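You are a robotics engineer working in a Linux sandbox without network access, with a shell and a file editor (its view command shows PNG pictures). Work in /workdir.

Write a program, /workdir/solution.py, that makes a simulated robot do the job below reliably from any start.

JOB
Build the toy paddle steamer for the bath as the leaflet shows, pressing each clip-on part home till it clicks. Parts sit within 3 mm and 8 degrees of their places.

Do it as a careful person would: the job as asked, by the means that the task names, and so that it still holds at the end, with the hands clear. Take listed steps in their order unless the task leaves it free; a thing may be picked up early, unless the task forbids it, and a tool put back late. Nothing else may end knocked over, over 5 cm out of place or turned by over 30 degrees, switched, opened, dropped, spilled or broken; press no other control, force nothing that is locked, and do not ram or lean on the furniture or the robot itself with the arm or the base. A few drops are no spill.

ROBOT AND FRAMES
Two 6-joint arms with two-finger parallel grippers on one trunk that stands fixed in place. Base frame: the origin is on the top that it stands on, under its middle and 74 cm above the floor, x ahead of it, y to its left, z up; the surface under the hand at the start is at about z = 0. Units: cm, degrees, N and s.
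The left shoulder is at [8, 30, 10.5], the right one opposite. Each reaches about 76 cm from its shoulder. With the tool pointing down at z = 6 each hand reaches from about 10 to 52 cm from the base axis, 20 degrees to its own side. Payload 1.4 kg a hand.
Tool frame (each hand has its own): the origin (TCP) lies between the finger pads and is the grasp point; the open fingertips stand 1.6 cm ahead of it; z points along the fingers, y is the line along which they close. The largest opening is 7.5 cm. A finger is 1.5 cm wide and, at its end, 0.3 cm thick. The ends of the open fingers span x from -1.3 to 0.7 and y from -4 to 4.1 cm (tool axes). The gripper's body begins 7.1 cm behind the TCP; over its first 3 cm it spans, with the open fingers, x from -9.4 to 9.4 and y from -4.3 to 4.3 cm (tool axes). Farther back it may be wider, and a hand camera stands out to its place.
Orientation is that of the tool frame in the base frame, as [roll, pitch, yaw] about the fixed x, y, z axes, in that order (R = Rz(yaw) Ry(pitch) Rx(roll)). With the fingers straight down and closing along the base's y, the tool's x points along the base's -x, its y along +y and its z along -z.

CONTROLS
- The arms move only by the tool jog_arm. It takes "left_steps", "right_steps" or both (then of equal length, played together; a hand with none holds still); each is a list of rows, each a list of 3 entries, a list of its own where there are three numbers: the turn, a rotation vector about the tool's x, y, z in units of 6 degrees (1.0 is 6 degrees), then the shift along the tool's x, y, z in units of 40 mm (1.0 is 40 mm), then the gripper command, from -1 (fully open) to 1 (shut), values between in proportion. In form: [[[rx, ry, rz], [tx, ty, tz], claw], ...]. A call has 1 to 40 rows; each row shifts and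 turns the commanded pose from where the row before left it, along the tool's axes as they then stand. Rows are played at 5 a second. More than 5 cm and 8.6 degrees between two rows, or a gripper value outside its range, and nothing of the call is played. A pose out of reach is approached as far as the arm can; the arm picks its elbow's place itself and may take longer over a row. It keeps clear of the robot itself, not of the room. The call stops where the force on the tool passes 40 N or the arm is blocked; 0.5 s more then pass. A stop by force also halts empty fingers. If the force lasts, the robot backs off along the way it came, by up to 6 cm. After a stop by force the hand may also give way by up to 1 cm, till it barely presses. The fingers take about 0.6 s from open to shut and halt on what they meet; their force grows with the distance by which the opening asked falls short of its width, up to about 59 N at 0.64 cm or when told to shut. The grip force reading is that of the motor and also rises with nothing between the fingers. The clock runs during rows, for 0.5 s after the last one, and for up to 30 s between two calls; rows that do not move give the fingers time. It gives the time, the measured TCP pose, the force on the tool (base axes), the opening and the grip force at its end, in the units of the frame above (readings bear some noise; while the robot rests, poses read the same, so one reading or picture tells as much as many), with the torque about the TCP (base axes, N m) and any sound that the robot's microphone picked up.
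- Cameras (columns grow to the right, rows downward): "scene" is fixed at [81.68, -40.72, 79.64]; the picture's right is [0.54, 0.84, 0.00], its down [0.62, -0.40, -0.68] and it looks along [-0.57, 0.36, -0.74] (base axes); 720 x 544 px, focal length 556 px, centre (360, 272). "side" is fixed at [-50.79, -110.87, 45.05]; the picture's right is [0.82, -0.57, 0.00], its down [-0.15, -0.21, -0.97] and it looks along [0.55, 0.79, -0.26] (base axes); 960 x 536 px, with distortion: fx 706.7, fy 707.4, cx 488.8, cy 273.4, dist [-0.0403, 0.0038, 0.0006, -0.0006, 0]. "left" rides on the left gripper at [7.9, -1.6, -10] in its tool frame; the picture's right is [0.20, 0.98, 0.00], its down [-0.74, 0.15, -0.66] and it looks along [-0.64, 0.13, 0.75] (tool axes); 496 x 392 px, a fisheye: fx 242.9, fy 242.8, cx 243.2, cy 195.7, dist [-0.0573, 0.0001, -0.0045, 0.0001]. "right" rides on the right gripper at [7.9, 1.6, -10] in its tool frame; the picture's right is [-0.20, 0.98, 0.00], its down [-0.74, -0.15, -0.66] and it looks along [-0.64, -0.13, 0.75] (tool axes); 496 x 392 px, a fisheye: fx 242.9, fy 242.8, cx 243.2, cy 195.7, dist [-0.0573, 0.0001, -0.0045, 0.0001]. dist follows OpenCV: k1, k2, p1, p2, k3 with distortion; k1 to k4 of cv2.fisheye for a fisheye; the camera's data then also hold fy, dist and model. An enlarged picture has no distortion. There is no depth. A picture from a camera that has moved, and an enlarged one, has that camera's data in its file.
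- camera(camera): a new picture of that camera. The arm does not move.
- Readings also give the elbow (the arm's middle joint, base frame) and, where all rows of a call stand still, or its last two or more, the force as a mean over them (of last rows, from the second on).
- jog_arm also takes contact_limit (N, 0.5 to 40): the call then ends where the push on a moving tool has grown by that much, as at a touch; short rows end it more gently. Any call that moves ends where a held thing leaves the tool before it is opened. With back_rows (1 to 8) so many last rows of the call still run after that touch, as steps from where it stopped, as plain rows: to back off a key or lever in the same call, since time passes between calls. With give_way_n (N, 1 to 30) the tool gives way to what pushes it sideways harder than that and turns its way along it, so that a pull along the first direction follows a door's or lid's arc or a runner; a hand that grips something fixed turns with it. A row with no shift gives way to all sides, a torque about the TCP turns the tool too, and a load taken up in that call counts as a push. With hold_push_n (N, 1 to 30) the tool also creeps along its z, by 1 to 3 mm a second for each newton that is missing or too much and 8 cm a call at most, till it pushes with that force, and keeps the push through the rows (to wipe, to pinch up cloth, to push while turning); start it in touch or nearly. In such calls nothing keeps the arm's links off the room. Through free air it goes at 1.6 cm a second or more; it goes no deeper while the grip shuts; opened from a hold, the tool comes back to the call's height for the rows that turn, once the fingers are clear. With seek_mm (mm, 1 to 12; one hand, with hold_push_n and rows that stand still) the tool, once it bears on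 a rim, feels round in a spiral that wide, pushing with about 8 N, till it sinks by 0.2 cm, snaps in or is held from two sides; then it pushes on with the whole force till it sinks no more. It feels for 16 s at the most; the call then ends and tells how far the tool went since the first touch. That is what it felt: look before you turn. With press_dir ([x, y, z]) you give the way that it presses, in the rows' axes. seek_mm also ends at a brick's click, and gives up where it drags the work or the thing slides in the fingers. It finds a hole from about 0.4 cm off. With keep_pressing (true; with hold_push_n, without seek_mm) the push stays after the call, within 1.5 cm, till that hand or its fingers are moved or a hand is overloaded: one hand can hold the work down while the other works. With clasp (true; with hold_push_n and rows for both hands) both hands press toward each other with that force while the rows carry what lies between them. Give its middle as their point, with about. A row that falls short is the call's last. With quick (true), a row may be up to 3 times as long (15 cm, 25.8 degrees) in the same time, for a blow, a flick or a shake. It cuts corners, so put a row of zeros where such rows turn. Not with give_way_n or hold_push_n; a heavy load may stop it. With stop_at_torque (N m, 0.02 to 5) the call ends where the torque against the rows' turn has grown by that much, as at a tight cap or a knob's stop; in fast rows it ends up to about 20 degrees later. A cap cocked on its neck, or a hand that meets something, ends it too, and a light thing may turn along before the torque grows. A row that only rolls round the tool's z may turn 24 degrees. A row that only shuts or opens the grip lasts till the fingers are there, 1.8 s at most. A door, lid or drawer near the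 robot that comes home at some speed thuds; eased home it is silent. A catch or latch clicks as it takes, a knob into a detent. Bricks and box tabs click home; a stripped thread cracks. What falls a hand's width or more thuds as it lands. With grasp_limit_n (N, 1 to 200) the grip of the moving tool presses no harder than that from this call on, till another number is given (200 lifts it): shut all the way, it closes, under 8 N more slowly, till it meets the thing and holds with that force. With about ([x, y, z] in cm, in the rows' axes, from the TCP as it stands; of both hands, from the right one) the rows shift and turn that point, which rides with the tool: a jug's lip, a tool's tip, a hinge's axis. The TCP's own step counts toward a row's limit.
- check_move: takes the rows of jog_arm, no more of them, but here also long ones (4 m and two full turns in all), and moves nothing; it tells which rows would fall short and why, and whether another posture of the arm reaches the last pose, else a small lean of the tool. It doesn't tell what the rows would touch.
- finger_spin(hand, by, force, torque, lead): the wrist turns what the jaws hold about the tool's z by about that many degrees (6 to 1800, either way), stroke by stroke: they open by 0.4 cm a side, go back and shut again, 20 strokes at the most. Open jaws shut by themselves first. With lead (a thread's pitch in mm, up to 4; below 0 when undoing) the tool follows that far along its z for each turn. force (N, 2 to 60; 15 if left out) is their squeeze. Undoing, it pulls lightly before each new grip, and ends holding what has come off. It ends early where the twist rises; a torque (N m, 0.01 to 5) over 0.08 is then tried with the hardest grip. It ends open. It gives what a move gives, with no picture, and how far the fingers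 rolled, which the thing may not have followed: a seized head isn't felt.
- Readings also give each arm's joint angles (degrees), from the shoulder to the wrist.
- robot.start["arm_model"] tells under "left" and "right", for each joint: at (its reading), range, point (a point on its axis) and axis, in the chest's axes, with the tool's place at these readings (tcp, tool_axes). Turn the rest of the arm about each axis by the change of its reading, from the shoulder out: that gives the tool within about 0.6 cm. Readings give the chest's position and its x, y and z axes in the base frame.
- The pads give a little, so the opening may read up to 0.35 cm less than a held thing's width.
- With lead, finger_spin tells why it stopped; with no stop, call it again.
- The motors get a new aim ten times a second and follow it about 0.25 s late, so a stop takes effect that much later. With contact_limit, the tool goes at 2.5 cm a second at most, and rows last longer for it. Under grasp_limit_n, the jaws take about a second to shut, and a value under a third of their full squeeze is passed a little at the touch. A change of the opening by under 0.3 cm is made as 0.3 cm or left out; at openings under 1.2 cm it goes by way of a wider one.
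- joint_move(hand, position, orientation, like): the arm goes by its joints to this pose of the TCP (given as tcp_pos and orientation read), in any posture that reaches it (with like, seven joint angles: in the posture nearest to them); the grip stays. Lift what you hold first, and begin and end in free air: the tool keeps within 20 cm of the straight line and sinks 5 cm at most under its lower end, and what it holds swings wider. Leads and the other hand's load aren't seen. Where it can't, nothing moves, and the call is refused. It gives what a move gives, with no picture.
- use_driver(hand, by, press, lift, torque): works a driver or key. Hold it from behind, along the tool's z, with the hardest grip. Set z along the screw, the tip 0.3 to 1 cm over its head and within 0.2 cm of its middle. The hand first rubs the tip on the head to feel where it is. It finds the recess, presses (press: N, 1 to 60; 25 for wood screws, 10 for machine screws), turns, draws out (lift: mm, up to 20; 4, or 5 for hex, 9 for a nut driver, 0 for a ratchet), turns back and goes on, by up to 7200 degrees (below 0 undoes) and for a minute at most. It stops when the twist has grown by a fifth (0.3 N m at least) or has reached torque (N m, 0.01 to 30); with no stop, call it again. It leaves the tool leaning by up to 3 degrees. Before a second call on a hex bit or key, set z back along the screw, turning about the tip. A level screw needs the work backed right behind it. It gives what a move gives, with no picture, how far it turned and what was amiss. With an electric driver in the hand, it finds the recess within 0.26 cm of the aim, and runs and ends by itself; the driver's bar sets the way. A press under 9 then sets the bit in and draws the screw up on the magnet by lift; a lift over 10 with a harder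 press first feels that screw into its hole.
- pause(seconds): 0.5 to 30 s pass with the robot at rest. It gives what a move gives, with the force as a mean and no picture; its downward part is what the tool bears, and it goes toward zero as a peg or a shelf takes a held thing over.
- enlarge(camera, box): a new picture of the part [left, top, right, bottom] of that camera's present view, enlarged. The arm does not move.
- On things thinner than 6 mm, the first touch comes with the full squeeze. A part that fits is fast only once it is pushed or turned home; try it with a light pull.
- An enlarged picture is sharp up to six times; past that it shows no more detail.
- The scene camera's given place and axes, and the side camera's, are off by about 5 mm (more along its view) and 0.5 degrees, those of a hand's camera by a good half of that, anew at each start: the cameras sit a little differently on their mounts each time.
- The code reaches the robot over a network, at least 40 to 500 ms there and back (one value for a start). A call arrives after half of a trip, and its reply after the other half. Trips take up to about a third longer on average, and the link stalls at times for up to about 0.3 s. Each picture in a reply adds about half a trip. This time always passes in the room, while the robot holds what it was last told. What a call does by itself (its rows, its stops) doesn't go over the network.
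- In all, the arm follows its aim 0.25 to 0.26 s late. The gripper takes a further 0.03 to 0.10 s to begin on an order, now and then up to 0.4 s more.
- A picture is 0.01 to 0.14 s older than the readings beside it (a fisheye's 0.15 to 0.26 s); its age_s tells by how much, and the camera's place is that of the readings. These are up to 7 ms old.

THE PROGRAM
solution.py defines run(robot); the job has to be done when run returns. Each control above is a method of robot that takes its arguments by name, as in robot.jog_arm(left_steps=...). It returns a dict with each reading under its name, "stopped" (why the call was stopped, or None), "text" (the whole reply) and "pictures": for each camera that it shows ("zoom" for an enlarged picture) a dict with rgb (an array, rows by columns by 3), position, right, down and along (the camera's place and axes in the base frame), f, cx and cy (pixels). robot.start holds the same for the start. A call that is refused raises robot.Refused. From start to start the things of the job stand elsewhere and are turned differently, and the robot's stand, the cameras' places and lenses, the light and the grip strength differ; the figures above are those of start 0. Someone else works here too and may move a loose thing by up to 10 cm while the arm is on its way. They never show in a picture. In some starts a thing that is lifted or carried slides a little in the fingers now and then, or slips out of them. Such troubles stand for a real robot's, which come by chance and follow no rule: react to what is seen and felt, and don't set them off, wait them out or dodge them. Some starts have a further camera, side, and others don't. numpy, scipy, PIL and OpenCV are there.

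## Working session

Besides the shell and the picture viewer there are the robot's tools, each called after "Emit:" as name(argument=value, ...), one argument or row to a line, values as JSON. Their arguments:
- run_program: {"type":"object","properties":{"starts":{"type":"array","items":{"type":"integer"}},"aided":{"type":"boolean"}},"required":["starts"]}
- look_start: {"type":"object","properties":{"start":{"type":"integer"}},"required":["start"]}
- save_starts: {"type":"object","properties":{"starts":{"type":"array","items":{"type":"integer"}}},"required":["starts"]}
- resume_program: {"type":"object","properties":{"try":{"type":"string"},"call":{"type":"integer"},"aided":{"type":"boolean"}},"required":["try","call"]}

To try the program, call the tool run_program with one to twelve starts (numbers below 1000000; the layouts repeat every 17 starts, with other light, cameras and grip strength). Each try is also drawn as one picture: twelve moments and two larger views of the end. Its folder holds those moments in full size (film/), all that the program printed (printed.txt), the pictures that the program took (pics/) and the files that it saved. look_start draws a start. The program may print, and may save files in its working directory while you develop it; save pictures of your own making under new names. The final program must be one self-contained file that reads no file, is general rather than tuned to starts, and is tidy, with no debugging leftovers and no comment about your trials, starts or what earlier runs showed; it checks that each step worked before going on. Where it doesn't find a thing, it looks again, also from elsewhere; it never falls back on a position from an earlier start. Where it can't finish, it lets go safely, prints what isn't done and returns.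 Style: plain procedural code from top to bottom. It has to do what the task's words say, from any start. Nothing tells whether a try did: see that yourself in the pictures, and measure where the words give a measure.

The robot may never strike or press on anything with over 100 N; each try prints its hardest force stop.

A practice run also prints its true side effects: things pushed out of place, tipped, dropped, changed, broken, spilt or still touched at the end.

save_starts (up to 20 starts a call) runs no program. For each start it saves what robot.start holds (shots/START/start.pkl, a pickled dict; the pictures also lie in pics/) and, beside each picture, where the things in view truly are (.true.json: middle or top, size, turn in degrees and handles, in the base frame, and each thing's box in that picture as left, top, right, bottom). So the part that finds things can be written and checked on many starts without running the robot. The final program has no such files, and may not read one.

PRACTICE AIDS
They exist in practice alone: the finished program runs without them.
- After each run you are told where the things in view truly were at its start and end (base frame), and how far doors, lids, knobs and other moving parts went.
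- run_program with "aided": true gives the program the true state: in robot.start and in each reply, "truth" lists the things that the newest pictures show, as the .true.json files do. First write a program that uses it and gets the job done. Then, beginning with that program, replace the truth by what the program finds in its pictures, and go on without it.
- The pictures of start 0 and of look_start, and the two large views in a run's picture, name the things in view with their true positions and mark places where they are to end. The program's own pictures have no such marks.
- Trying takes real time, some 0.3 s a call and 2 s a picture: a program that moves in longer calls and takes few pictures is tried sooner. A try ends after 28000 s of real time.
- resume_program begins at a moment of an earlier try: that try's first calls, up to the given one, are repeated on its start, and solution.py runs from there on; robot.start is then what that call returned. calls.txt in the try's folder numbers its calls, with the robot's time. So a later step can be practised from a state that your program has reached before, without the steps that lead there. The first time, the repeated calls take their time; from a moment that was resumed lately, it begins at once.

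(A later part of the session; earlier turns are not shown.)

```bash
cd /workdir && cat p/60_grasp.py p/65_hold.py
```

```text
# ---------------------------------------------------------------- choosing how to take and turn a part

# Where a part may be pinched: the point, the turn about z of the closing line from y, and the width there.
BITES = dict(
    motor=[((0, 0, z), turn, width) for z in (1.6, 2.3) for turn, width in ((0, 2.8), (90, 3.2))],
    ballast=[((0, 0, 1.19), 0, 2.58)],
    shaft=[((0, 0, 0), 90, 1.7)],
    deck=[((0.4, 0, 1.0), 0, 3.93)],
    mast=[((0, 0, 4.5), 0, 1.19), ((0, 0, 7.0), 0, 0.69)],
    lantern=[((0, 0, 2.6), 0, 1.7), ((0, 0, 1.4), 0, 1.37)],
    barrel=[((0, 0, 1.29), 0, 1.7), ((0, 0, 1.75), 0, 1.7)],
    knob=[((0, 0, 2.15), 0, 0.55), ((0, 0, 2.09), 90, 2.8), ((0, 0, 0.75), 90, 1.2), ((0, 0, 0.75), 0, 1.2)],
    cabin=[((x, 0, 1.9), 0, 4.9) for x in (-1.5, 0, 1.5)],
    guard=[((0, 0, 1.1), 0, 2.3), ((0, 0, 2.7), 90, 0.88), ((0, 0, 2.7), 0, 0.88)],
    wheelhouse=[((0, 0, 1.3), 0, 3.38), ((0, 0, 1.3), 90, 2.58)],
    funnel=[((0, 0, 2.3), 0, 2.05), ((0, 0, 3.4), 0, 2.09)],
    ring=[((0, 0, 0.39), 0, 2.59)],
    roof=[((0, 0, 0.42), 0, 3.58)],
    basket=[((0, 0, 0.9), 0, 2.28)],
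    flag=[((0, 0, 1.1), turn, 1.39) for turn in (0, 30, -30, 45, -45, 60, -60)])

# Where a lying part may also be pinched between its top and its foot: the point and the width there.
END_BITES = dict(guard=((3.9, 0, 0.39), 0.78), funnel=((0, 0, 2.3), 4.6), lantern=((0, 0, 1.95), 3.9),
                 barrel=((0, 0, 1.3), 2.6), knob=((0, 0, 1.4), 2.8), flag=((0, 0, 1.0), 2.0), basket=((0, 0, 0.75), 1.5))

# Points of the finger's pad in the tool's x and z, and how far each lies from the pad's edge.
PADS = ((0, 0.65, 0.62), (0, 1.0, 0.33), (0.28, 1.0, 0.33), (-0.55, 1.0, 0.33), (0.42, 1.14, 0.19), (-0.05, 1.14, 0.19),
        (-0.62, 1.14, 0.19))
ROOM_TO_TAKE, ROOM_TO_LEAVE = 1.0, 0.6
HOVER, RUN_UP = 0.35, 1.2


@cache
def grasps(kind):
    """The tool's poses in the part's frame, the width that each holds, and a price for being less sure.

    The price also tells how narrowly the closing fingers pass the wider bits of the part.
    """
    bites, found = [(point, rz(turn), width, 0) for point, turn, width in BITES[kind]], []
    if kind in END_BITES:
        bites.append((END_BITES[kind][0], rx(90), END_BITES[kind][1], 1))
    for point, across, width, endwise in bites:
        beside = np.abs((skin(kind) - point) @ across[:, 1]) - width / 2
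        wider = skin(kind)[(beside > 0.15) & (beside < 0.6)][:1500]
        for half in (rz(0),) if kind in ROUND and not endwise else (rz(0), rz(180)):
            for a in range(0, 15 if endwise and kind in ROUND else 360, 5):
                R = across @ half @ ry(a) if endwise else half @ across @ ry(a)
                for x, z, inset in PADS:
                    G = pose(R, point - R @ (x, 0, z))
                    u, _, w = (apply(inv(G), wider) - FINGER[0, 0] * UP).T
                    past = np.max([w, u - FINGER[0, 2] + 0.05 * w, 0.78 * (FINGER[0, 1] - u) + 0.62 * w], 0).min(initial=9)
                    if past > 0.05:
                        found.append((G, width, 0.22 / inset + 0.15 / width + 0.08 / past + 0.6 * endwise))
    return tuple(np.array(column) for column in zip(*found))


@cache
def twins(kind):
    """The moves of a part in its own frame that make no difference to it."""
    turns = SYMMETRIES[kind]
    if kind in ROUND:
        turns = [R @ rz(a) for R in turns for a in range(0, 360, 15)]
    middle = SHAPES[kind]["middle"] * (0, 0, 1)
    return np.array([pose(R, middle - R @ middle) for R in turns])


def levelled(kind, T):
    """T, with a part that spins freely spun so that a line to close along is level."""
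    if kind == "shaft":
        return T @ pose(ry(np.degrees(np.arctan2(T[2, 0], T[2, 2]))))
    if kind in ROUND:
        return T @ pose(rz(np.degrees(np.arctan2(T[2, 1], T[2, 0]))))
    return T


def crowding(world, tools):
    """How much nearer to the robot's shoulders or trunk the hand is at each pose than it safely may be."""
    shoulders = np.array([frames_of(arm)[0, :3, 3] for arm in world["arms"].values()])
    posts, palm = np.vstack([shoulders, shoulders.mean(0) - (6, 0, 0)]) - 3.5 * UP, tools[:, :3] @ (-3, 0, -8, 1)
    return np.maximum((16.5, 16.5, 13.5) - norm(palm[:, None] - posts), 0).max(1)


def hand_prices(arm, field, tools, openings, lift):
    """The price of having the hand at each pose and of lifting it from there; infinite where it can't be done."""
    q, prices = posture(arm, tools), np.full(len(tools), np.inf)
    k = np.flatnonzero(leeway(arm, q) > 1)
    free = np.minimum(leeway(arm, q[k]), leeway(arm, posture(arm, shift(0, 0, lift) @ tools[k])))
    fits = (free > 1) & (hand_clearance(field, tools[k], openings[k], HAND[:16]) > 0.04)
    k, free = k[fits], free[fits]
    gap = np.minimum(hand_clearance(field, tools[k], openings[k]), arm_clearance(field, frames_of(arm, q[k])))
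    k, free, gap = k[gap > 0.04], free[gap > 0.04], gap[gap > 0.04]
    far = np.maximum(norm(tools[k, :2, 3] - arm["shoulder"][:2, 3]) - 40, 0)
    prices[k] = (0.06 / gap + 2.5 / (free + 2) + 0.004 * far ** 2 + 0.4 * (1 + tools[k, 2, 2])
                 + 0.15 * crowding(arm["world"], tools[k]) ** 2)
    return prices


def seating_prices(arm, tools, point):
    """What is added where a part is to be seated at the point: for a low view, and for a push that bends the wrist."""
    sight = unit(point - (tools @ mount(arm))[:, :3, 3])
    lever = jacobian(arm, np.tile(point, (len(tools), 1)), posture(arm, tools))[:, 2, 3:]
    return 2.5 * (1 + sight[:, 2]) ** 2 + (lever ** 2).sum(1) / 200


def grip_prices(world, field, kind, poses, step=None):
    """For poses of a part that differ only in place and heading: the price of each grasp with each hand.

    With a step, the poses are on its seat. Gives the prices and the twins that they hold for, by pose, hand and grasp.
    """
    G, width, price = grasps(kind)
    lift, spare = (step["entry"] + HOVER + RUN_UP, ROOM_TO_LEAVE) if step else (2.0, ROOM_TO_TAKE)
    T = (poses[0] @ twins(kind))[:, None] @ G
    twin, g = np.nonzero((T[..., 2, 2] < -0.2) & (np.abs(T[..., 2, 1]) < 0.6))
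    T = T[twin, g]
    floor = apply(poses[0], SHAPES[kind]["V"])[:, 2].min()
    own = hand_clearance(own_field(kind, poses[0], -99 if step or len(poses) == 1 else floor), T, width[g] + ROOM_TO_TAKE)
    twin, g, T, own = (a[own > 0.03] for a in (twin, g, T, own))
    base = price[g] * (1.5 if step else 1) + (T[:, 2, 1] / 0.45) ** 2 + 0.02 / own
    prices, best = np.full((len(poses), 2, len(G)), np.inf, np.float32), np.zeros((len(poses), 2, len(G)), np.int8)
    for s, P in enumerate(poses):
        tools = P @ inv(poses[0]) @ T
        for h, arm in enumerate(world["arms"].values()):
            total = base + hand_prices(arm, field, tools, width[g] + spare, lift)
            order = np.flatnonzero(total < np.inf)
            if step:
                total[order] += seating_prices(arm, tools[order], P[:3, 3])
            order = order[np.argsort(-total[order])]
            prices[s, h, g[order]], best[s, h, g[order]] = total[order], twin[order]
    return prices, best


# The directions in a part's frame that point up when it lies on its side.
LYING = dict(knob=[(0, 1, -0.225)], flag=[(0.204, 1, 0), (0.204, -1, 0)], lantern=[(1, 0, 0.065)],
             wheelhouse=[(0, 1, 0), (1, 0, 0)], cabin=[(0, 1, 0), (0, -1, 0)], guard=[(0, 1, 0)], motor=[(0, 1, 0)],
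             shaft=[], deck=[], ring=[])


def rest_at(kind, R):
    """The pose, turned like this, in which a part touches a flat top at z = 0 over the origin."""
    return pose(R, -np.r_[(R @ (SHAPES[kind]["middle"] * UP))[:2], (SHAPES[kind]["V"] @ R[2]).min()])


def rests(kind):
    """The ways in which a part can stand or lie on a flat top: upright first."""
    return [levelled(kind, rest_at(kind, turn_between(unit(up), UP))) for up in [UP] + LYING.get(kind, [(1, 0, 0)])]


def free_spots(world, field, kind, shunned, number=9):
    """Flat, empty places on the board or the table where a part can be set down, spread well apart and from a point."""
    ring = RINGS[min(np.searchsorted(RINGS * CELL, SHAPES[kind]["radius"] + 1.2), len(RINGS) - 1)]
    high = field["layers"][..., list(RINGS).index(ring)]
    low = cv2.erode(world["ground"], np.ones((2 * ring + 1, 2 * ring + 1), np.uint8))
    tall = cv2.distanceTransform((field["layers"][..., 0] < 1.8).astype(np.uint8), cv2.DIST_L2, 3) * CELL
    i, j = (5 * a for a in np.nonzero(((high - low < 0.02) & (high < 1))[::5, ::5]))
    spots = np.c_[CORNER + CELL * (np.c_[i, j] + 0.5), high[i, j]]
    reach = np.array([norm(spots[:, :2] - arm["shoulder"][:2, 3]) for arm in world["arms"].values()]).min(0)
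    worth = np.minimum(tall[i, j], 7) - 0.25 * np.abs(reach - 34) + 2 * spots[:, 2]
    worth[(spots[:, 0] < 12) | (spots[:, 0] > 52) | (np.abs(apply(inv(world["boat"]), spots)[:, 0]) > 37)] = -99
    worth[tall[i, j] < SHAPES[kind]["radius"] + 1] = -99
    if shunned is not None:
        worth[norm(spots - shunned) < 12] = -99
    chosen = []
    while len(chosen) < number and len(worth) and worth.max() > -50:
        chosen.append(spots[worth.argmax()])
        worth[norm(spots - chosen[-1]) < 8] = -99
    return chosen


def stopovers(world, field, part, step, aside):
    """Yields groups of poses in which a part may be let go on its way, each with the step if they are on its pin."""
    kind = part["kind"]
    full = 360 // min(len(SYMMETRIES[kind]), 2)
    if kind in ("knob", "flag") and not aside:
        yield [seat_of(world, step) @ pose(rz(a)) for a in range(15, full, 15)], step
    spots = free_spots(world, field, kind, middle_of(kind, part["T"]) if aside else None)
    for k, rest in enumerate(rests(kind) if spots else ()):
        headings = range(0, 360, 20) if k else (0, 7) if kind in ROUND else range(0, full, 20)
        yield [pose(rz(a), spot) @ rest for spot in spots for a in headings], None


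def plan_move(world, part, step, aside=False):
    """The first move of the cheapest way to get a part to its seat, with stopovers where they help; or nothing.

    With aside, the part is only to be put out of the way, ready for its step. As a last resort, a part that leans is
    set down as it is, to fall flat.
    """
    kind, field = part["kind"], room(world, part)
    ends, steps, start = [seat_of(world, step)], [step], levelled(kind, part["T"])
    (take,), (taken,) = grip_prices(world, field, kind, [start])
    prices, placed = grip_prices(world, room(world, part, step) if aside else field, kind, ends, step)
    take, first = take + part["failed"], prices + (np.inf if aside else 0)
    if np.isinf(take.min()) or np.isinf(prices.min()):
        return None
    for poses, on_pin in stopovers(world, field, part, step, aside):
        if (take + first).min() < (5 if len(ends) == 1 else 11):
            break
        ends, steps = ends + poses, steps + [on_pin] * len(poses)
        prices, placed = (np.concatenate(both) for both in
                          zip((prices, placed), grip_prices(world, field, kind, poses, on_pin)))
        first = np.concatenate([prices[:1], prices[1:] + np.inf])
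        for _ in range(3):
            first[1:] = prices[1:] + 0.5 + (prices[1:] + first.min(0)).min((1, 2), keepdims=True)
        first[0] += np.inf if aside else 0
    poses = [pose(rz(a), spot) @ rest_at(kind, start[:3, :3]) for a in range(0, 360, 30)
             for spot in (free_spots(world, field, kind, None, 3) if np.isinf((take + first).min()) else ())]
    if poses and part["moves"] < 5:
        ends, steps = poses, [None] * len(poses)
        prices, placed = grip_prices(world, field, kind, poses)
        first = prices + 20
    total = take + first
    s, h, g = np.unravel_index(total.argmin(), total.shape)
    if np.isinf(total[s, h, g]):
        return None
    note("plan", kind, "take %.2f (best %.2f) put %.2f total %.2f (seat best %.2f)" % (take[h, g], take.min(), prices[s, h, g], total[s, h, g], prices[0].min()), "h", h, "g", g, grasps(kind)[1][g], "end", s + 999 * (steps[0] is None), len(ends), ends[s][:3, 3], ends[s][2, 2])  #DEV
    twin, arms = twins(kind)[placed[s, h, g]], list(world["arms"].values())
    return dict(part=part, arms=arms, arm=arms[h], number=g, grasp=twin @ grasps(kind)[0][g], width=grasps(kind)[1][g],
                start=start @ twins(kind)[taken[h, g]] @ inv(twin), end=ends[s], step=steps[s],
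                last=s == 0 and steps[s] is step, price=total[s, h, g])


def seat_of(world, step):
    """The pose in which the step's part is home."""
    return world["boat"] @ shift(*step["seat"])


def take_price(world, part, field):
    return grip_prices(world, field, part["kind"], [levelled(part["kind"], part["T"])])[0].min()


# ---------------------------------------------------------------- taking a part and setting it down

# The joints' stiffness in N cm for each radian, and turns that take up the play of those that a descent leaves alone.
STIFFNESS = np.array([28000, 28000, 25000, 930, 930, 930])
PLAY = np.array([0.7, 0, 0, 0, -1.3, 1.3])


def come_down(arm, goal, opening=None):
    """Brings the tool down onto a pose with the play of each joint taken up the same way every time.

    Tells whether it got there; it then also knows better how far the joints lag behind their command.
    """
    q = posture(arm, goal)
    high = raised(arm, q, RUN_UP)
    if leeway(arm, q) < -1.5 or not (close_by(tool(arm), goal, 2.5, 12) or travel(arm["world"], arm, high)):
        return False
    way = np.array([high + PLAY, high + PLAY, high, *np.linspace(high, q, 5)[1:]]) + arm["lag"]
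    if not jog(arm, way, opening, cm=1.5, degrees=4):
        return False
    if arm["force"][2] < 5 or not arm["lag"].any():
        arm["lag"] += np.clip(arm["aim"] - arm["q"] - arm["lag"], -3, 3) * (0.6 if arm["lag"].any() else 1)
    return True


def hover(world, arm, goal, least, opening=None):
    """Takes the hand over a pose, this high or till it is well clear of everything. Tells whether it got there."""
    extra = np.arange(0, 5, 0.5)
    q = np.array([raised(arm, posture(arm, goal), least + height) for height in extra])
    gaps = clearance_at(arm, room(world, arm["held"]), q, arm["gap"] if opening is None else opening)
    best, arm["lag"] = q[np.argmax(np.minimum(gaps, 1.2) - 0.12 * extra)], np.zeros(6)
    note("   hover", extra[np.argmax(np.minimum(gaps, 1.2) - 0.12 * extra)], gaps)  #DEV
    make_way(world, arm)
    return travel(world, arm, raised(arm, best, RUN_UP), opening) and come_down(arm, tool(arm, best))


def bear(arm, goal, point=None, push=None, cm=0.3):
    """Commands the tool to a pose nearby, and beyond it so far that it pushes on a point with this force.

    Tells whether it got there. If the pose is too far off, the tool lets up instead.
    """
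    q = posture(arm, goal)
    if leeway(arm, q) < -1.5 or not close_by(tool(arm), goal, 2.5, 12):
        note("BEAR REFUSED", leeway(arm, q), difference(tool(arm), goal, np.zeros(3)))  #DEV
        jog(arm, [arm["q"] + arm["lag"]], cm=cm, rest=0)
        return False
    give = 0 if push is None else np.degrees(jacobian(arm, point, q).T @ push / STIFFNESS)
    return jog(arm, [q + arm["lag"] + give], cm=cm, degrees=5 * cm, rest=0)


def feel_down(arm, goal, lowest, step=0.3):
    """Lowers the tool toward a pose, to this height above it at most. Tells whether it came to bear on something."""
    free, height = [min(arm["force"][2], 3), 1], tool(arm)[2, 3] - goal[2, 3]
    while height > lowest + 0.02:
        height = max(height - step, lowest)
        arrived = bear(arm, shift(0, 0, height) @ goal)
        off = tool(arm)[:3, 3] - goal[:3, 3]
        note("      down %.2f" % height, off, arm["force"])  #DEV
        if not arrived or arm["force"][2] > np.mean(free) + 3 or off[2] > height + 0.45:
            return True
        free.append(arm["force"][2])
    return False


def rise_by(arm, height):
    """Lifts the tool straight up."""
    steps = int(np.ceil(height / 1.5))
    return jog(arm, [raised(arm, arm["aim"], height * (k + 1) / steps) for k in range(steps)], cm=1.5, rest=0)


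def clear_height(kind, T, hand):
    """How far the hand has to rise from its pose till the fingertips are above the part."""
    return np.clip(apply(T, SHAPES[kind]["V"])[:, 2].max() - apply(hand, HAND[:8, :3])[:, 2].min(), 0.6, 5) + 0.4


def roomy(field, hand, width, least):
    """An opening that leaves room round a part of this width: generous, unless the fingers would then touch something."""
    openings = np.minimum(width + np.linspace(2.2, least, 5), WIDEST)
    gaps = hand_clearance(field, np.array([hand] * 5), openings)
    return openings[np.argmax(np.minimum(gaps, 0.5) + 0.25 * (openings - width))]


def distrust(move):
    """Makes the grasps like this move's dearer."""
    part, G = move["part"], grasps(move["part"]["kind"])[0]
    like = np.exp(((G[:, :3, :3] * G[move["number"], :3, :3]).sum((1, 2)) - 3) / 0.1)
    part["failed"] = part["failed"] + np.outer([2 if arm is move["arm"] else 1 for arm in move["arms"]], like)


def reach_for(world, move):
    """Brings the open fingers round a part, guided by the camera. Gives the part's pose, or nothing if that fails."""
    part, arm, width = move["part"], move["arm"], move["width"]
    kind, planned, goal = part["kind"], part["T"], move["start"] @ move["grasp"]
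    over = clear_height(kind, planned, goal)
    make_way(world, arm)
    if not allowed(arm, goal) or not hover(world, arm, goal, over + 1.5, min(width + 2.5, WIDEST)):
        return distrust(move)
    look_round(world, arm, middle_of(kind, planned), part)
    field = room(world, part)
    for k in range(5):
        seen = look_at(world, arm, part, 0.3 if k else 0.8)
        if part["T"] is None or not alike(kind, part["T"], planned, 1.0, 10):
            return None
        goal = nearest_twin(kind, part["T"], move["start"]) @ move["grasp"]
        opening = roomy(field, goal, width, ROOM_TO_TAKE)
        gap = hand_clearance(field, goal[None], np.array([opening]))[0]
        above = tool(arm, raised(arm, posture(arm, goal), over))
        off = norm(difference(tool(arm), above, np.zeros(3))[3:5])
        note("   off", difference(tool(arm), above, np.zeros(3))[3:], "gap %.2f" % gap, "spare %.1f" % (opening - width), seen)  #DEV
        if k and off < 0.1 + 0.08 * (opening - width) + 0.15 * max(k - 2, 0) and gap > -0.2:
            break
        if k == 4 or gap < -0.2 or leeway(arm, posture(arm, goal)) < -0.5 or not come_down(arm, above, opening):
            return distrust(move)
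    if over > 1.2:
        jog(arm, [raised(arm, posture(arm, goal), h) + arm["lag"] for h in np.linspace(over, 0.8, 4)[1:]], cm=0.6, rest=0)
    if feel_down(arm, goal, 0, 0.45) and tool(arm)[2, 3] > goal[2, 3] + 0.55:
        note("BLOCKED on the way down")  #DEV
        rise_by(arm, over + 1)
        look_at(world, arm, part, 0.8)
        return distrust(move)
    if tool(arm)[2, 3] > goal[2, 3] + 0.1 and arm["force"][2] < 4:
        bear(arm, shift(0, 0, goal[2, 3] - tool(arm)[2, 3]) @ goal)
    note("at grasp", difference(tool(arm), goal, np.zeros(3))[3:], arm["force"])  #DEV
    return goal @ inv(move["grasp"])


def take(world, move):
    """Picks a part up as planned. Tells whether it is in the hand; if not, its pose is renewed or forgotten."""
    part, arm, width, bite = move["part"], move["arm"], move["width"], move["grasp"]
    T = reach_for(world, move)
    if T is None:
        return False
    grip = inv(tool(arm)) @ T
    jog(arm, [], width - 0.25, rest=2)
    jog(arm, [], 0, rest=2)
    note("closed", "gap %.2f width %.2f" % (arm["gap"], width), arm["reply"][arm["hand"] + "_gripper_force"], arm["force"])  #DEV
    point, line = apply(grip, bite[:3, 3]), grip[:3, :3] @ bite[:3, 1]
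    grip = nudge(grip, np.r_[rotvec(turn_between(line, [0, np.sign(line[1]), 0])), 0, -point[1], 0], point)
    part.update(T=None, grip=grip, taken=middle_of(part["kind"], grip), width=width)
    part["bite"] = bite  #DEV
    arm.update(held=part, move=move)
    if abs(arm["gap"] - width) < 0.5:
        rise_by(arm, 2.5)
        if still_held(world, arm):
            note("grip off plan", np.degrees(difference(part["grip"], inv(bite), SHAPES[part["kind"]]["middle"])[:3]), difference(part["grip"], inv(bite), SHAPES[part["kind"]]["middle"])[3:])  #DEV
            return True
    else:
        let_go(world, arm)
        look_at(world, arm, part, 0.8)
    distrust(move)
    return False


def dropped(arm):
    """Tells whether the fingers have closed on nothing; the part that they held is then forgotten."""
    part = arm["held"]
    if part and arm["gap"] < 0.4 * part["width"] - 0.05:
        note("DROPPED", part["kind"])  #DEV
        arm["held"] = None
        lose(part, tool(arm) @ part.pop("grip"))
    return arm["held"] is None


def still_held(world, arm):
    """Tells whether the part is in the hand, and renews its pose there."""
    if arm["held"] and look_in_hand(world, arm):
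        arm["held"]["width"] = min(arm["held"]["width"], arm["gap"] + 0.35)
    return not dropped(arm)


def let_go(world, arm):
    """Opens the fingers and lifts them off the part."""
    part, field = arm["held"], room(world)
    part["T"], arm["held"] = tool(arm) @ part.pop("grip"), None
    jog(arm, [], roomy(field, tool(arm), max(part["width"], arm["gap"]), ROOM_TO_LEAVE), rest=3)
    rise_by(arm, clear_height(part["kind"], part["T"], tool(arm)) + 0.8)


def holding(arm, end, height=0):
    """The tool's pose at which the held part is this high above the pose end."""
    return shift(0, 0, height) @ end @ inv(arm["held"]["grip"])


def held_off(arm, end):
    """The turn and the shift by which the held part lies off the pose end."""
    return difference(tool(arm) @ arm["held"]["grip"], end, np.zeros(3))


def suited(world, move, end):
    """The twin of the pose end that suits the grip as it really is, and whether the hand has room there."""
    arm, step, kind = move["arm"], move["step"], move["part"]["kind"]
    ends = end @ twins(kind)
    if kind in ROUND or kind == "shaft":
        spins = [pose(rot(np.radians(a) * np.eye(3)[1 if kind == "shaft" else 2])) for a in range(-14, 15, 2)]
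        ends = (ends[:, None] @ np.array(spins)).reshape(-1, 4, 4)
    tools, field = ends @ inv(arm["held"]["grip"]), room(world)
    turn = np.sqrt(np.maximum(3 - (tools[:, :3, :3] * (end @ move["grasp"])[:3, :3]).sum((1, 2)), 0))
    gap = np.minimum(hand_clearance(field, tools, np.full(len(ends), move["width"] + ROOM_TO_LEAVE)), 0.3)
    above = shift(0, 0, step["entry"] + HOVER if step else 1) @ tools
    free = np.minimum(leeway(arm, posture(arm, tools)), leeway(arm, posture(arm, above)))
    k = np.argmin(turn - 3 * gap - 0.15 * np.minimum(free, 3) + 9 * ((gap < -0.15) | (free < -0.5)))
    note("   suited turn %.2f gap %.2f free %.1f" % (turn[k], gap[k], free[k]))  #DEV
    return ends[k], gap[k] > -0.15 and free[k] > -0.5


def set_down(world, move, end, anyhow=False):
    """Sets the held part down on the table or board, at the pose end. Tells whether the hand is empty."""
    arm, part = move["arm"], move["part"]
    if not hover(world, arm, holding(arm, end), 2.2):
        return dropped(arm)
    look_round(world, arm, end[:3, 3], part)
    if not still_held(world, arm):
        return True
    end, fits = suited(world, dict(move, step=None), end)
    if anyhow and not fits:
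        end = move["start"] @ move["grasp"] @ part["grip"]
    elif not fits:
        return False
    if not come_down(arm, holding(arm, end, 1.0)):
        return dropped(arm)
    if feel_down(arm, holding(arm, end), -1.2, 0.25):
        bear(arm, shift(0, 0, -0.1) @ tool(arm))
    if not dropped(arm):
        let_go(world, arm)
        look_at(world, arm, part, 0.5)
    return True


def put_back(world, move):
    """Sets the held part down on a free spot in a pose that the hand can give it, or else where it was taken."""
    arm, part, field = move["arm"], move["part"], room(world)
    kind = part["kind"]
    distrust(move)
    if dropped(arm):
        return
    ends = np.array([move["start"]] + [pose(rz(a), spot) @ rest @ twin for spot in free_spots(world, field, kind, None)
                                       for rest in rests(kind) for a in range(0, 360, 30) for twin in twins(kind)])
    prices = hand_prices(arm, field, ends @ inv(part["grip"]), np.full(len(ends), move["width"] + ROOM_TO_LEAVE), 2)
    note("PUT BACK", kind, prices.min())  #DEV
    prices[0] += 9
    for k in np.argsort(prices)[:3]:
        if prices[k] < np.inf and set_down(world, dict(move, grasp=inv(part["grip"])), ends[k]):
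            return
    if not set_down(world, move, move["start"] @ move["grasp"] @ part["grip"], True):
        let_go(world, arm)
```

```bash
cd /workdir && cat p/70_seat.py p/63_close.py p/25_parts.py
```

```text
# ---------------------------------------------------------------- putting a part on the boat

# The parts that clip on: the height of their tops, and the opening of the fingertips that press on them.
CLIPS = dict(mast=(9.19, 0), lantern=(3.9, 0), knob=(2.8, 0), cabin=(2.98, 0), guard=(2.98, 0), wheelhouse=(2.99, 0),
             funnel=(4.6, 1.45), roof=(1.5, 0), flag=(2.0, 0))
TIP = np.array([-0.05, 0, FINGER[0, 0]])

# The most that the wrist is asked to bear, in N cm, and how far the arm bends unread, in cm for each N.
WRIST_TORQUE, FLEX = 300, 0.021


def base_of(world, step):
    """The seated part that takes the step's part."""
    seat = seat_of(world, step)[:3, 3]
    return min((part for part in world["parts"] if part["seated"] and part["kind"] == step["onto"]),
               key=lambda part: norm(part["T"][:3, 3] - seat))


def seek(arm, mm):
    """Lets the tool feel round for the hole on whose rim it bears."""
    down = (inv(chain(arm["q"])[6]) @ chain(posture(arm, shift(0, 0, -0.3) @ tool(arm)))[6])[:3, 3]
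    before = tool(arm)  #DEV
    jog(arm, [], rest=3, hold_push_n=9, seek_mm=mm, press_dir=unit(down).tolist())
    note("   SEEK", mm, (tool(arm) - before)[:3, 3], arm["force"], "tool z", tool(arm)[:3, 2])  #DEV
    arm.update(aim=arm["q"] + arm["lag"], adrift=True)


def next_aim(misses, sight):
    """The offset from a seat that is likeliest to go in, after these offsets didn't. Depth is seen least well."""
    grid = np.stack(np.meshgrid(*[np.linspace(-0.5, 0.5, 41)] * 2), -1).reshape(-1, 2)
    odds = np.exp(-0.5 * (norm(grid) / 0.13) ** 2 + 0.5 * (grid @ sight[:2] / 0.14) ** 2)
    for miss in misses:
        odds *= 1 - 0.7 * np.exp(-0.5 * (norm(grid - miss) / 0.1) ** 2)
    return grid[odds.argmax()]


def line_up(world, arm, step, end, aim):
    """Hovers the held part over the pose end, offset by aim. Gives the pose under it, or nothing if it can't get there."""
    kind, entry, seen = step["kind"], step["entry"], shift(*aim) @ end
    point, reach = end[:3, 3] + entry * UP, 0 if kind in ROUND else 0.5 * SHAPES[kind]["radius"]
    for k in range(7):
        if not come_down(arm, holding(arm, seen, entry + HOVER + 0.3 * (k == 0))) or dropped(arm):
            return None
        move = look_at_boat(world, arm, base_of(world, step), point, max(8, SHAPES[kind]["radius"] + 4))
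        if move is None:
            return None
        seen = shift(*aim) @ move @ end
        off = held_off(arm, seen)
        note("   align", np.degrees(off[:3]), off[3:] - (entry + HOVER) * UP, arm["force"], arm["lag"])  #DEV
        if norm(off[3:5]) + reach * abs(off[2]) < 0.07 + 0.015 * k and off[5] > entry - 0.1:
            break
    return seen if norm(off[3:5]) < 0.5 else None


def press(world, arm, goal, point, forces, snaps):
    """Pushes on a point of the boat ever harder and then to and fro, till there is a snap. Tells whether there was one.

    The push aims inside the edge of the hull's bottom, so that it doesn't heel the boat over.
    """
    def height():
        return tool(arm)[2, 3] + FLEX * max(arm["force"][2], 0) - goal[2, 3]

    x, y, _ = apply(inv(world["boat"]), point)
    way, first = unit(apply(world["boat"], [x, np.clip(y, -3.8, 3.8), 0]) - point), height()
    pushes, low = [force * way for force in forces], first
    pushes += [pushes[-1] + 2 * rz(a)[0] for a in (0, 180, 90, 270) if forces[-1] > 12]
    for push in pushes:
        if world["snap"] > snaps or low < first - 0.8 or not bear(arm, shift(0, 0, low) @ goal, point, push):
            break
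        low = min(low, height() + 0.1)
        note("      press", norm(push), (tool(arm) - goal)[:3, 3], arm["force"], "low %.2f" % (low - first))  #DEV
    bear(arm, shift(0, 0, min(low, height()) - 0.05) @ goal, cm=0.5)
    return world["snap"] > snaps


def press_held(world, arm, end, snaps):
    """Presses the held part down on its seat, as hard as it needs and the wrist allows. Tells whether it snapped."""
    kind, point = arm["held"]["kind"], end[:3, 3]
    most = min(22 if kind in CLIPS else 10, WRIST_TORQUE / norm(jacobian(arm, point)[2, 3:]))
    return press(world, arm, holding(arm, end), point, np.linspace(most, 8, int(most / 4))[::-1], snaps)


def fit_on(world, move, end):
    """Feeds the held part onto its pin or into its socket, presses it down and lets go. Tells whether it went on.

    A part that is to be taken again is let go just above its seat, lest it clip on. After a miss, the height of the
    touch tells how far the camera misjudges the part; so does an end of the deck that has found its pin.
    """
    arm, part, step = move["arm"], move["part"], move["step"]
    entry, base, radius = step["entry"], base_of(world, step), max(8, SHAPES[part["kind"]]["radius"] + 4)
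    lowest, within = -0.8 if move["last"] else 0.4, min(0.8 * entry, 0.4 + 0.3 * entry, 0.8)

    def off_seat():
        look_in_hand(world, arm)
        bend = look_at_boat(world, arm, base, end[:3, 3], radius, True)
        return np.full(6, 9.0) if bend is None else held_off(arm, bend @ end)

    def sunk(off, height):
        return (-0.7 < off[5] - bias[2] < height and norm(off[3:5] - bias[:2]) < 1 and norm(off[:2]) < np.radians(12)
                and (part["kind"] in ROUND or abs(off[2]) < np.radians(4.5)))

    if not hover(world, arm, holding(arm, end), entry + HOVER + 1.0):
        return False
    look_at_boat(world, arm, base, end[:3, 3], 20)
    bias, misses, snaps = np.zeros(3), [], world["snap"]
    for k in range(6):
        if not still_held(world, arm):
            return False
        end, fits = suited(world, move, end)
        sight = unit(end[:3, 3] + entry * UP - camera(arm)[:3, 3])
        aim = bias + np.r_[next_aim([miss - bias[:2] for miss in misses], sight), 0]
        seen = line_up(world, arm, step, end, aim) if fits else None
        if seen is None:
            return False
        if entry < 1.5 or not feel_down(arm, holding(arm, seen), entry - 0.9):
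            feel_down(arm, holding(arm, seen), lowest, 0.3 + 0.1 * (entry > 1.5))
        if dropped(arm):
            return False
        off = touch = off_seat()
        note("   touch", np.degrees(off[:3]), off[3:], "entry", entry, "aim", aim, arm["force"])  #DEV
        if (k or entry > 1.5) and move["last"] and world["snap"] == snaps and sunk(off, entry + 0.5) and not sunk(off, within):
            seek(arm, min(3 + k, 8))
            off = off_seat()
            note("   sought", np.degrees(off[:3]), off[3:], arm["force"])  #DEV
            seen[:2, 3] += held_off(arm, seen)[3:5]
        entered = sunk(off, within)
        if move["last"] and (entered or world["snap"] > snaps):
            part["fast"] = press_held(world, arm, seen, snaps)
            if dropped(arm):
                return False
            entered = part["fast"] or sunk(off_seat(), min(0.4, 0.55 * entry))
            note("   pressed", part["fast"], entered)  #DEV
        if entered:
            let_go(world, arm)
            part["T"] = end
            return True
        misses.append(touch[3:5])
        if part["kind"] == "deck" and sunk(off, 1.3):
            lower = min((off[3:] + np.cross(off[:3], x * end[:3, 0]) for x in (-10.9, 9.5)), key=lambda at: at[2])
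            bias[:2], misses = 0.3 * bias[:2] + 0.7 * lower[:2], []
        elif abs(touch[5] - entry) < 0.4 and part["kind"] != "deck":
            bias += 0.6 * ((touch[5] - entry) * sight / min(sight[2], -0.6) - bias)
        note("MISS", part["kind"], k + 1, "bias", bias)  #DEV
        rise_by(arm, np.clip(entry + 1.0 - held_off(arm, end)[5], 1.0, entry + 1.5))
    return False


def seen_on(world, arm, part, seat):
    """Tells whether the hand's camera shows the part on its seat, and gives the pose that fits best, if one does."""
    kind, shape, others = part["kind"], SHAPES[part["kind"]], jaws(arm) + bodies(world, part)
    point, axis = middle_of(kind, seat), seat[:3, 1 if kind == "shaft" else 2]
    sure = locate(world, arm, hand_view(arm, point, max(9, shape["radius"] + 4)), boat_marks(world, part), point)
    view = hand_view(arm, point, shape["radius"] + 1.5)
    keep("on_" + kind, view, others, kind=kind, expected=seat, tool=tool(arm))  #DEV
    free = refit(view, kind, seat, spread(4, 0.3), 0.4, others)
    prior = spread(1 + 14 * np.abs(axis), (0.02, 0.02, 0.1))
    near = max((fit([view], [(shape, HERE)], T, prior, 0.2, others, np.zeros(3), seat, 500)
                for T in [seat] + ([free["T"]] if free else [])), key=lambda r: r["support"])
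    off = difference(nearest_twin(kind, near["T"], seat), seat, np.zeros(3))
    turn = np.degrees(norm(np.cross(off[:3], axis) if kind == "shaft" else off[:3]))
    colour = colour_match(view, shape, near["T"], others)[0]
    note("IS ON?", kind, "%.2f free %.2f colour %.2f" % (near["support"], free["support"] if free else 0, colour), np.degrees(off[:3]), off[3:], sure, part["fast"])  #DEV
    plain = near["support"] > free["support"] - 0.12 if free else near["support"] + colour > 0.8
    return plain and norm(off[3:] / (0.3, 0.3, 0.4)) < (1 if sure else 1.5) and turn < 7, free and free["T"]


def is_on(world, arm, part, seat):
    """Tells whether the part is on its seat, by a second look if need be; if not, its pose is renewed or forgotten."""
    on, first = seen_on(world, arm, part, seat)
    if on or part["fast"]:
        return True
    arm = view_from_above(world, middle_of(part["kind"], seat), SHAPES[part["kind"]]["radius"])
    on, second = seen_on(world, arm, part, seat)
    if not on and (first is not None or second is not None):
        part.update(T=first if second is None else second, seated=False)
    elif not on:
        lose(part, seat)
    return on


def carry(world, move):
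    """Makes one planned move of a part, which is marked as seated if that brought it home."""
    part, arm = move["part"], move["arm"]
    part["moves"] += 1
    if not take(world, move):
        return
    end, fits = suited(world, move, move["end"])
    if fits and not move["step"]:
        set_down(world, move, end)
    elif fits and fit_on(world, move, end):
        part["seated"] = is_on(world, arm, part, part["T"]) and move["last"]
    if arm["held"]:
        put_back(world, move)
    if part["T"] is not None and not alike(part["kind"], part["T"], move["start"], 2, 20):
        part["failed"] = 0


def pointing(arm, point):
    """The turns of the tool in which an arm may point down at a place."""
    outward = np.degrees(np.arctan2(*(point - arm["shoulder"][:3, 3])[1::-1]))
    return [rz(outward) @ ry(90 - lean) @ rz(sway) @ rx(roll) @ TOOL[:3, :3]
            for lean in range(-24, 57, 4) for sway in (-10, 0, 10) for roll in range(-105, 106, 15)]


def pressing_poses(world, part, point, opening):
    """A few good poses of either hand for pressing on a point of a part with the fingertips, the best first."""
    field, options = room(world, part), []
    for arm in world["arms"].values():
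        tools = np.array([pose(R, point - R @ TIP) for R in pointing(arm, point)])
        prices = (hand_prices(arm, field, tools, np.full(len(tools), opening), 2) + 2 * seating_prices(arm, tools, point)
                  + (3 + 20 * opening) * tools[:, 2, 1] ** 2)
        options += [(prices[k] + 0.1 * n, arm, tools[k]) for n, k in enumerate(np.argsort(prices)[:12:6])]
    return [option[1:] for option in sorted(options, key=lambda option: option[0]) if option[0] < np.inf]


def press_home(world, part):
    """Presses on a seated part with the fingertips, in one way and then in another, till it snaps or is off its seat."""
    top, opening = CLIPS[part["kind"]]
    point = apply(part["T"], [1.2 * (part["kind"] == "cabin"), 0, top])
    for arm, goal in pressing_poses(world, part, point, opening)[:2]:
        note("press plan", part["kind"], arm["hand"], "tool z", goal[:3, 2], posture(arm, goal))  #DEV
        if not hover(world, arm, goal, 2.0, opening):
            continue
        seen, snaps, off = look_at_boat(world, arm, part, point, 20), world["snap"], np.inf
        for k in range(5):
            if off > 0.08 + 0.02 * k and seen is not None and come_down(arm, shift(0, 0, 0.7) @ seen @ goal):
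                seen = look_at_boat(world, arm, part, point, 8)
                off = np.inf if seen is None else norm((tool(arm) - seen @ goal)[:2, 3])
                note("   align", off)  #DEV
        if off < 0.3:
            goal = shift(*apply(seen, point) - point) @ goal
            feel_down(arm, goal, -0.7)
            part["fast"] = press(world, arm, goal, apply(goal, TIP), (12, 16, 20, 24, 28, 31), snaps)
        rise_by(arm, 2.5)
        if not is_on(world, arm, part, part["T"]) or part["fast"]:
            return


# ---------------------------------------------------------------- seeing parts from close by

def black_end_found(view, result, prior, others):
    """A funnel's outline is nearly the same either way round: this is the fit whose colours match."""
    shape = SHAPES["funnel"]
    T = result["T"] @ pose(rx(180), 2 * shape["middle"])
    if colour_match(view, shape, T, others)[0] < colour_match(view, shape, result["T"], others)[0] + 0.1:
        return result
    note("FUNNEL FLIPPED")  #DEV
    return fit([view], [(shape, HERE)], T, prior, 0.15, others, count=500)


def refit(view, kind, T, prior, reach, others, turn=180):
    """Fits a part that is expected at T; if need be, also further afield and turned by up to turn. Gives the fit, or nothing."""
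    shape, point = SHAPES[kind], middle_of(kind, T)
    start = shift(*slide(view, [(shape, T)], others, reach)) @ T
    results = [fit([view], [(shape, HERE)], S, prior, r, others, mean=T) for S, r in ((T, 0.5 * reach), (start, 0.2))]
    result = max(results, key=lambda r: r["support"])
    if result["support"] < 0.6:
        looks = (T @ twins(kind))[:, :3, :3].reshape(-1, 9)
        found = search(view, kind, point, 1 + 1.5 * reach,
                       lambda R: (R.reshape(-1, 9) @ looks.T).max(1) > 0.99 + 2 * np.cos(np.radians(turn)), others, 0.7)
        if found["score"] > GOOD and alike(kind, found["T"], T, 9, turn + 1):
            hidden = max(shown(view, kind, result["T"], others) - shown(view, kind, found["T"], others), 0)
            lead = 0.05 if alike(kind, found["T"], T, 9, 35) or result["support"] < 0.45 else 0.12 + 0.6 * hidden
            result = found if found["support"] > result["support"] + lead else result
    if result["points"] > 30:
        result = fit([view], [(shape, HERE)], result["T"], prior * 0.5, 0.06, others, count=500, rounds=2)
        result["T"] = nearest_twin(kind, result["T"], T)
    if kind == "funnel":
        result = black_end_found(view, result, prior, others)
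    note("refit", kind, "support %.2f n %d" % (result["support"], result["points"]),  #DEV
         np.degrees(difference(result["T"], T, shape["middle"])[:3]), difference(result["T"], T, shape["middle"])[3:])  #DEV
    show("refit_" + kind, view, [(shape, result["T"])], others)  #DEV
    return result if result["support"] > 0.45 and result["points"] > 30 else None


def lose(part, T):
    """Forgets the pose of a part that isn't where it was thought to be, at T."""
    note("LOST", part["kind"])  #DEV
    part.update(T=None, seated=False, fast=False, last=middle_of(part["kind"], T), failed=0)


def look_at(world, arm, part, reach):
    """Renews the pose of a loose part from where the hand is, or forgets it. Tells whether it was seen."""
    kind, others = part["kind"], jaws(arm) + bodies(world, part)
    view = hand_view(arm, middle_of(kind, part["T"]), SHAPES[kind]["radius"] + 2 * reach + 0.5)
    keep("at_" + kind, view, others, kind=kind, expected=part["T"], tool=tool(arm), reach=reach, boat=world["boat"])  #DEV
    free = refit(view, kind, part["T"], spread(5, (reach, reach, 0.3)), reach, others)
    if free:
        resting = rested(world, view, kind, free, others) or free
        deeper = middle_of(kind, free["T"]) - middle_of(kind, resting["T"])
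        trust = 1 if resting["support"] > free["support"] + 0.02 else 0.7 * np.exp(-(norm(deeper) / 0.7) ** 4)
        part["T"] = lifted(world, view, kind, shift(*deeper * (1 - trust)) @ resting["T"])
    elif shown(view, kind, part["T"], others) > 0.4:
        lose(part, part["T"])
    return bool(free)


def look_round(world, arm, point, without):
    """Takes the hand's bearings, and renews the poses of the loose parts next to the point that are in plain view."""
    view = hand_view(arm, point, 40)
    locate(world, arm, view, landmarks_of(world), point)
    for part in loose_parts(world):
        kind = part["kind"]
        if (part is not without and norm(apply(part["T"], skin(kind)[:200]) - point).min() < SHAPES[without["kind"]]["radius"] + 3
                and shown(view, kind, part["T"], jaws(arm) + bodies(world, part)) > 0.75):
            look_at(world, arm, part, 0.8)


def look_in_hand(world, arm):
    """Renews the pose of the held part in the hand. Tells whether it was seen there.

    Unless the part has slid, its distance from the camera is a blend of what is seen and of how it was taken.
    """
    part, T = arm["held"], tool(arm)
    kind, axes = part["kind"], np.kron(np.eye(2), T[:3, :3])
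    expected = T @ part["grip"]
    view, others = hand_view(arm, middle_of(kind, expected), SHAPES[kind]["radius"] + 1.5), jaws(arm)[:3] + bodies(world)
    keep("hand_" + kind, view, others, kind=kind, expected=expected, tool=T, gap=arm["gap"], bite=part["bite"], hand=arm["hand"])  #DEV
    prior = axes @ spread((0.2, 3, 0.2), (0.1, 0.04, 0.1)) @ axes.T
    result = arm["gap"] > 0.2 and refit(view, kind, expected, prior, 0.4, others, 35 if kind == "ballast" else 100)
    if result:
        off, sight = apply(T, part["taken"]) - middle_of(kind, result["T"]), unit(middle_of(kind, expected) - view["T"][:3, 3])
        trust = np.exp(-(norm(np.cross(off, sight)) / 0.25) ** 4 - (off @ sight / 0.5) ** 4)
        back = sight * (off @ sight) * trust * (0.65 if kind in ("ballast", "motor") else 0.4)
        part["grip"] = inv(T) @ shift(*back) @ result["T"]
    return bool(result)


def settled(world, arm, view, part):
    """The pose that a seated part has within its play."""
    kind = part["kind"]
    prior = spread((1.5, 1.5, 0.1) if kind == "mast" else (0.3, 0.3, 1), (0.07, 0.07, 0.03))
    result = fit([view], [(SHAPES[kind], HERE)], part["T"], prior, 0.15, jaws(arm) + bodies(world, part), np.zeros(3),
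                 count=600, rounds=2)
    note("   settled", kind, "%.2f n %d" % (result["support"], result["points"]), np.degrees(difference(result["T"], part["T"], np.zeros(3))[:3]), difference(result["T"], part["T"], np.zeros(3))[3:])  #DEV
    return result["T"] if result["support"] > 0.45 else part["T"]


def look_at_boat(world, arm, base, point, radius, loaded=False):
    """Gives the move by which a seated part, the base, is seen off its nominal pose; nothing if the boat isn't seen.

    The hand takes its bearings from the picture, unless it is loaded and bends; then the bend is part of the move.
    """
    view, move = hand_view(arm, point, radius), HERE
    marks = landmarks_of(world) if radius > 12 else boat_marks(world)
    if loaded or not locate(world, arm, view, marks, point):
        for reach in (0.5, 0.1):
            result = fit([view], marks, move, spread(1, 0.4), reach, hiding(world, arm, marks), point, HERE, 600, 2)
            move = result["T"] if result["support"] > 0.3 else move
        note("   boat support %.2f" % result["support"], np.degrees(difference(move, HERE, point)[:3]), difference(move, HERE, point)[3:])  #DEV
        show("loaded", view, [(s, move @ T) for s, T in marks], hiding(world, arm, marks))  #DEV
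        if move is HERE:
            return None
        view["T"] = inv(move) @ view["T"]
    return move @ settled(world, arm, view, base) @ inv(base["T"])


def right_side_up(world, part):
    """The ballast is nearly a cube: a look square onto its upper face tells which way its short side lies."""
    shape, top = SHAPES["ballast"], part["T"][:3, np.abs(part["T"][2, :3]).argmax()]
    arm = view_from_above(world, middle_of("ballast", part["T"]), 2, facing=top * np.sign(top[2]))
    if look_at(world, arm, part, 0.8):
        view, others = hand_view(arm, middle_of("ballast", part["T"]), 3), jaws(arm) + bodies(world, part)
        turned = [part["T"] @ pose(R, shape["middle"] - R @ shape["middle"]) for R in (rx(0), rx(90), ry(90))]
        results = [fit([view], [(shape, HERE)], T, spread((0.7, 0.7, 5), 0.5), 0.3, others, count=500, rounds=4) for T in turned]
        note("   ballast sides", [(round(float(r["support"]), 2), round(float(r["T"][2, 2]), 2)) for r in results], unit(view["T"][:3, 3] - part["T"][:3, 3]))  #DEV
        part["T"] = turned[np.argmax([result["support"] for result in results])]
        look_at(world, arm, part, 0.3)


SHAPES = {name: mesh(solids) for name, solids in dict(
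    hull=hull_shape(), deck=deck_shape(), motor=motor_shape(), ballast=ballast_shape(), shaft=shaft_shape(),
    mast=mast_shape(), lantern=lantern_shape(), barrel=barrel_shape(), knob=knob_shape(), cabin=cabin_shape(),
    guard=guard_shape(), wheelhouse=wheelhouse_shape(), funnel=funnel_shape(), ring=ring_shape(), roof=roof_shape(),
    basket=basket_shape(), flag=flag_shape(), board=board_shape()).items()}
FINGERS = {1: mesh(finger_shape()), -1: mesh(mirrored(*finger_shape())[3:])}
PALM = mesh([box(-9.6, 2.0, -4.4, 4.4, -9, -5.9, "hand")])
ROUND = ("mast", "lantern", "barrel", "funnel", "ring", "roof", "basket")
HERE = np.eye(4)
UP = np.array([0, 0, 1.0])
BOARD_TOP = 0.9

# The leaflet's steps in their order: the part, what takes it, its seat in the boat's frame,
# and how far above the seat it comes free.
LEAFLET = [dict(zip(("kind", "onto", "seat", "entry"), step)) for step in (
    ("motor", "hull", (-6.9, 0, 0.5), 0.62), ("ballast", "hull", (3.5, 0, 0.5), 0.62),
    ("shaft", "hull", (-0.5, 0, 3.05), 1.1),
    ("deck", "hull", (0, 0, 3.96), 1.92),
    ("mast", "hull", (9.5, 0, 4.36), 1.19), ("lantern", "hull", (-10.9, 0, 4.36), 1.19),
    ("barrel", "deck", (6.98, 0, 4.36), 0.5), ("knob", "motor", (-6.9, 0, 4.6), 1.2),
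    ("cabin", "deck", (0.4, 0, 4.36), 1.16),
    ("guard", "deck", (-0.5, 5.5, 4.36), 0.69), ("guard", "deck", (-0.5, -5.5, 4.36), 0.69),
    ("wheelhouse", "cabin", (3.5, 0, 7.34), 0.7),
    ("funnel", "cabin", (0.1, 0, 7.34), 1.02), ("funnel", "cabin", (-2.9, 0, 7.34), 1.02),
    ("ring", "guard", (-0.5, 5.5, 6.44), 0.9), ("ring", "guard", (-0.5, -5.5, 6.44), 0.9),
    ("roof", "wheelhouse", (3.5, 0, 9.72), 0.61),
    ("basket", "mast", (9.5, 0, 9.86), 3.69), ("flag", "mast", (9.5, 0, 12.35), 1.2))]
```

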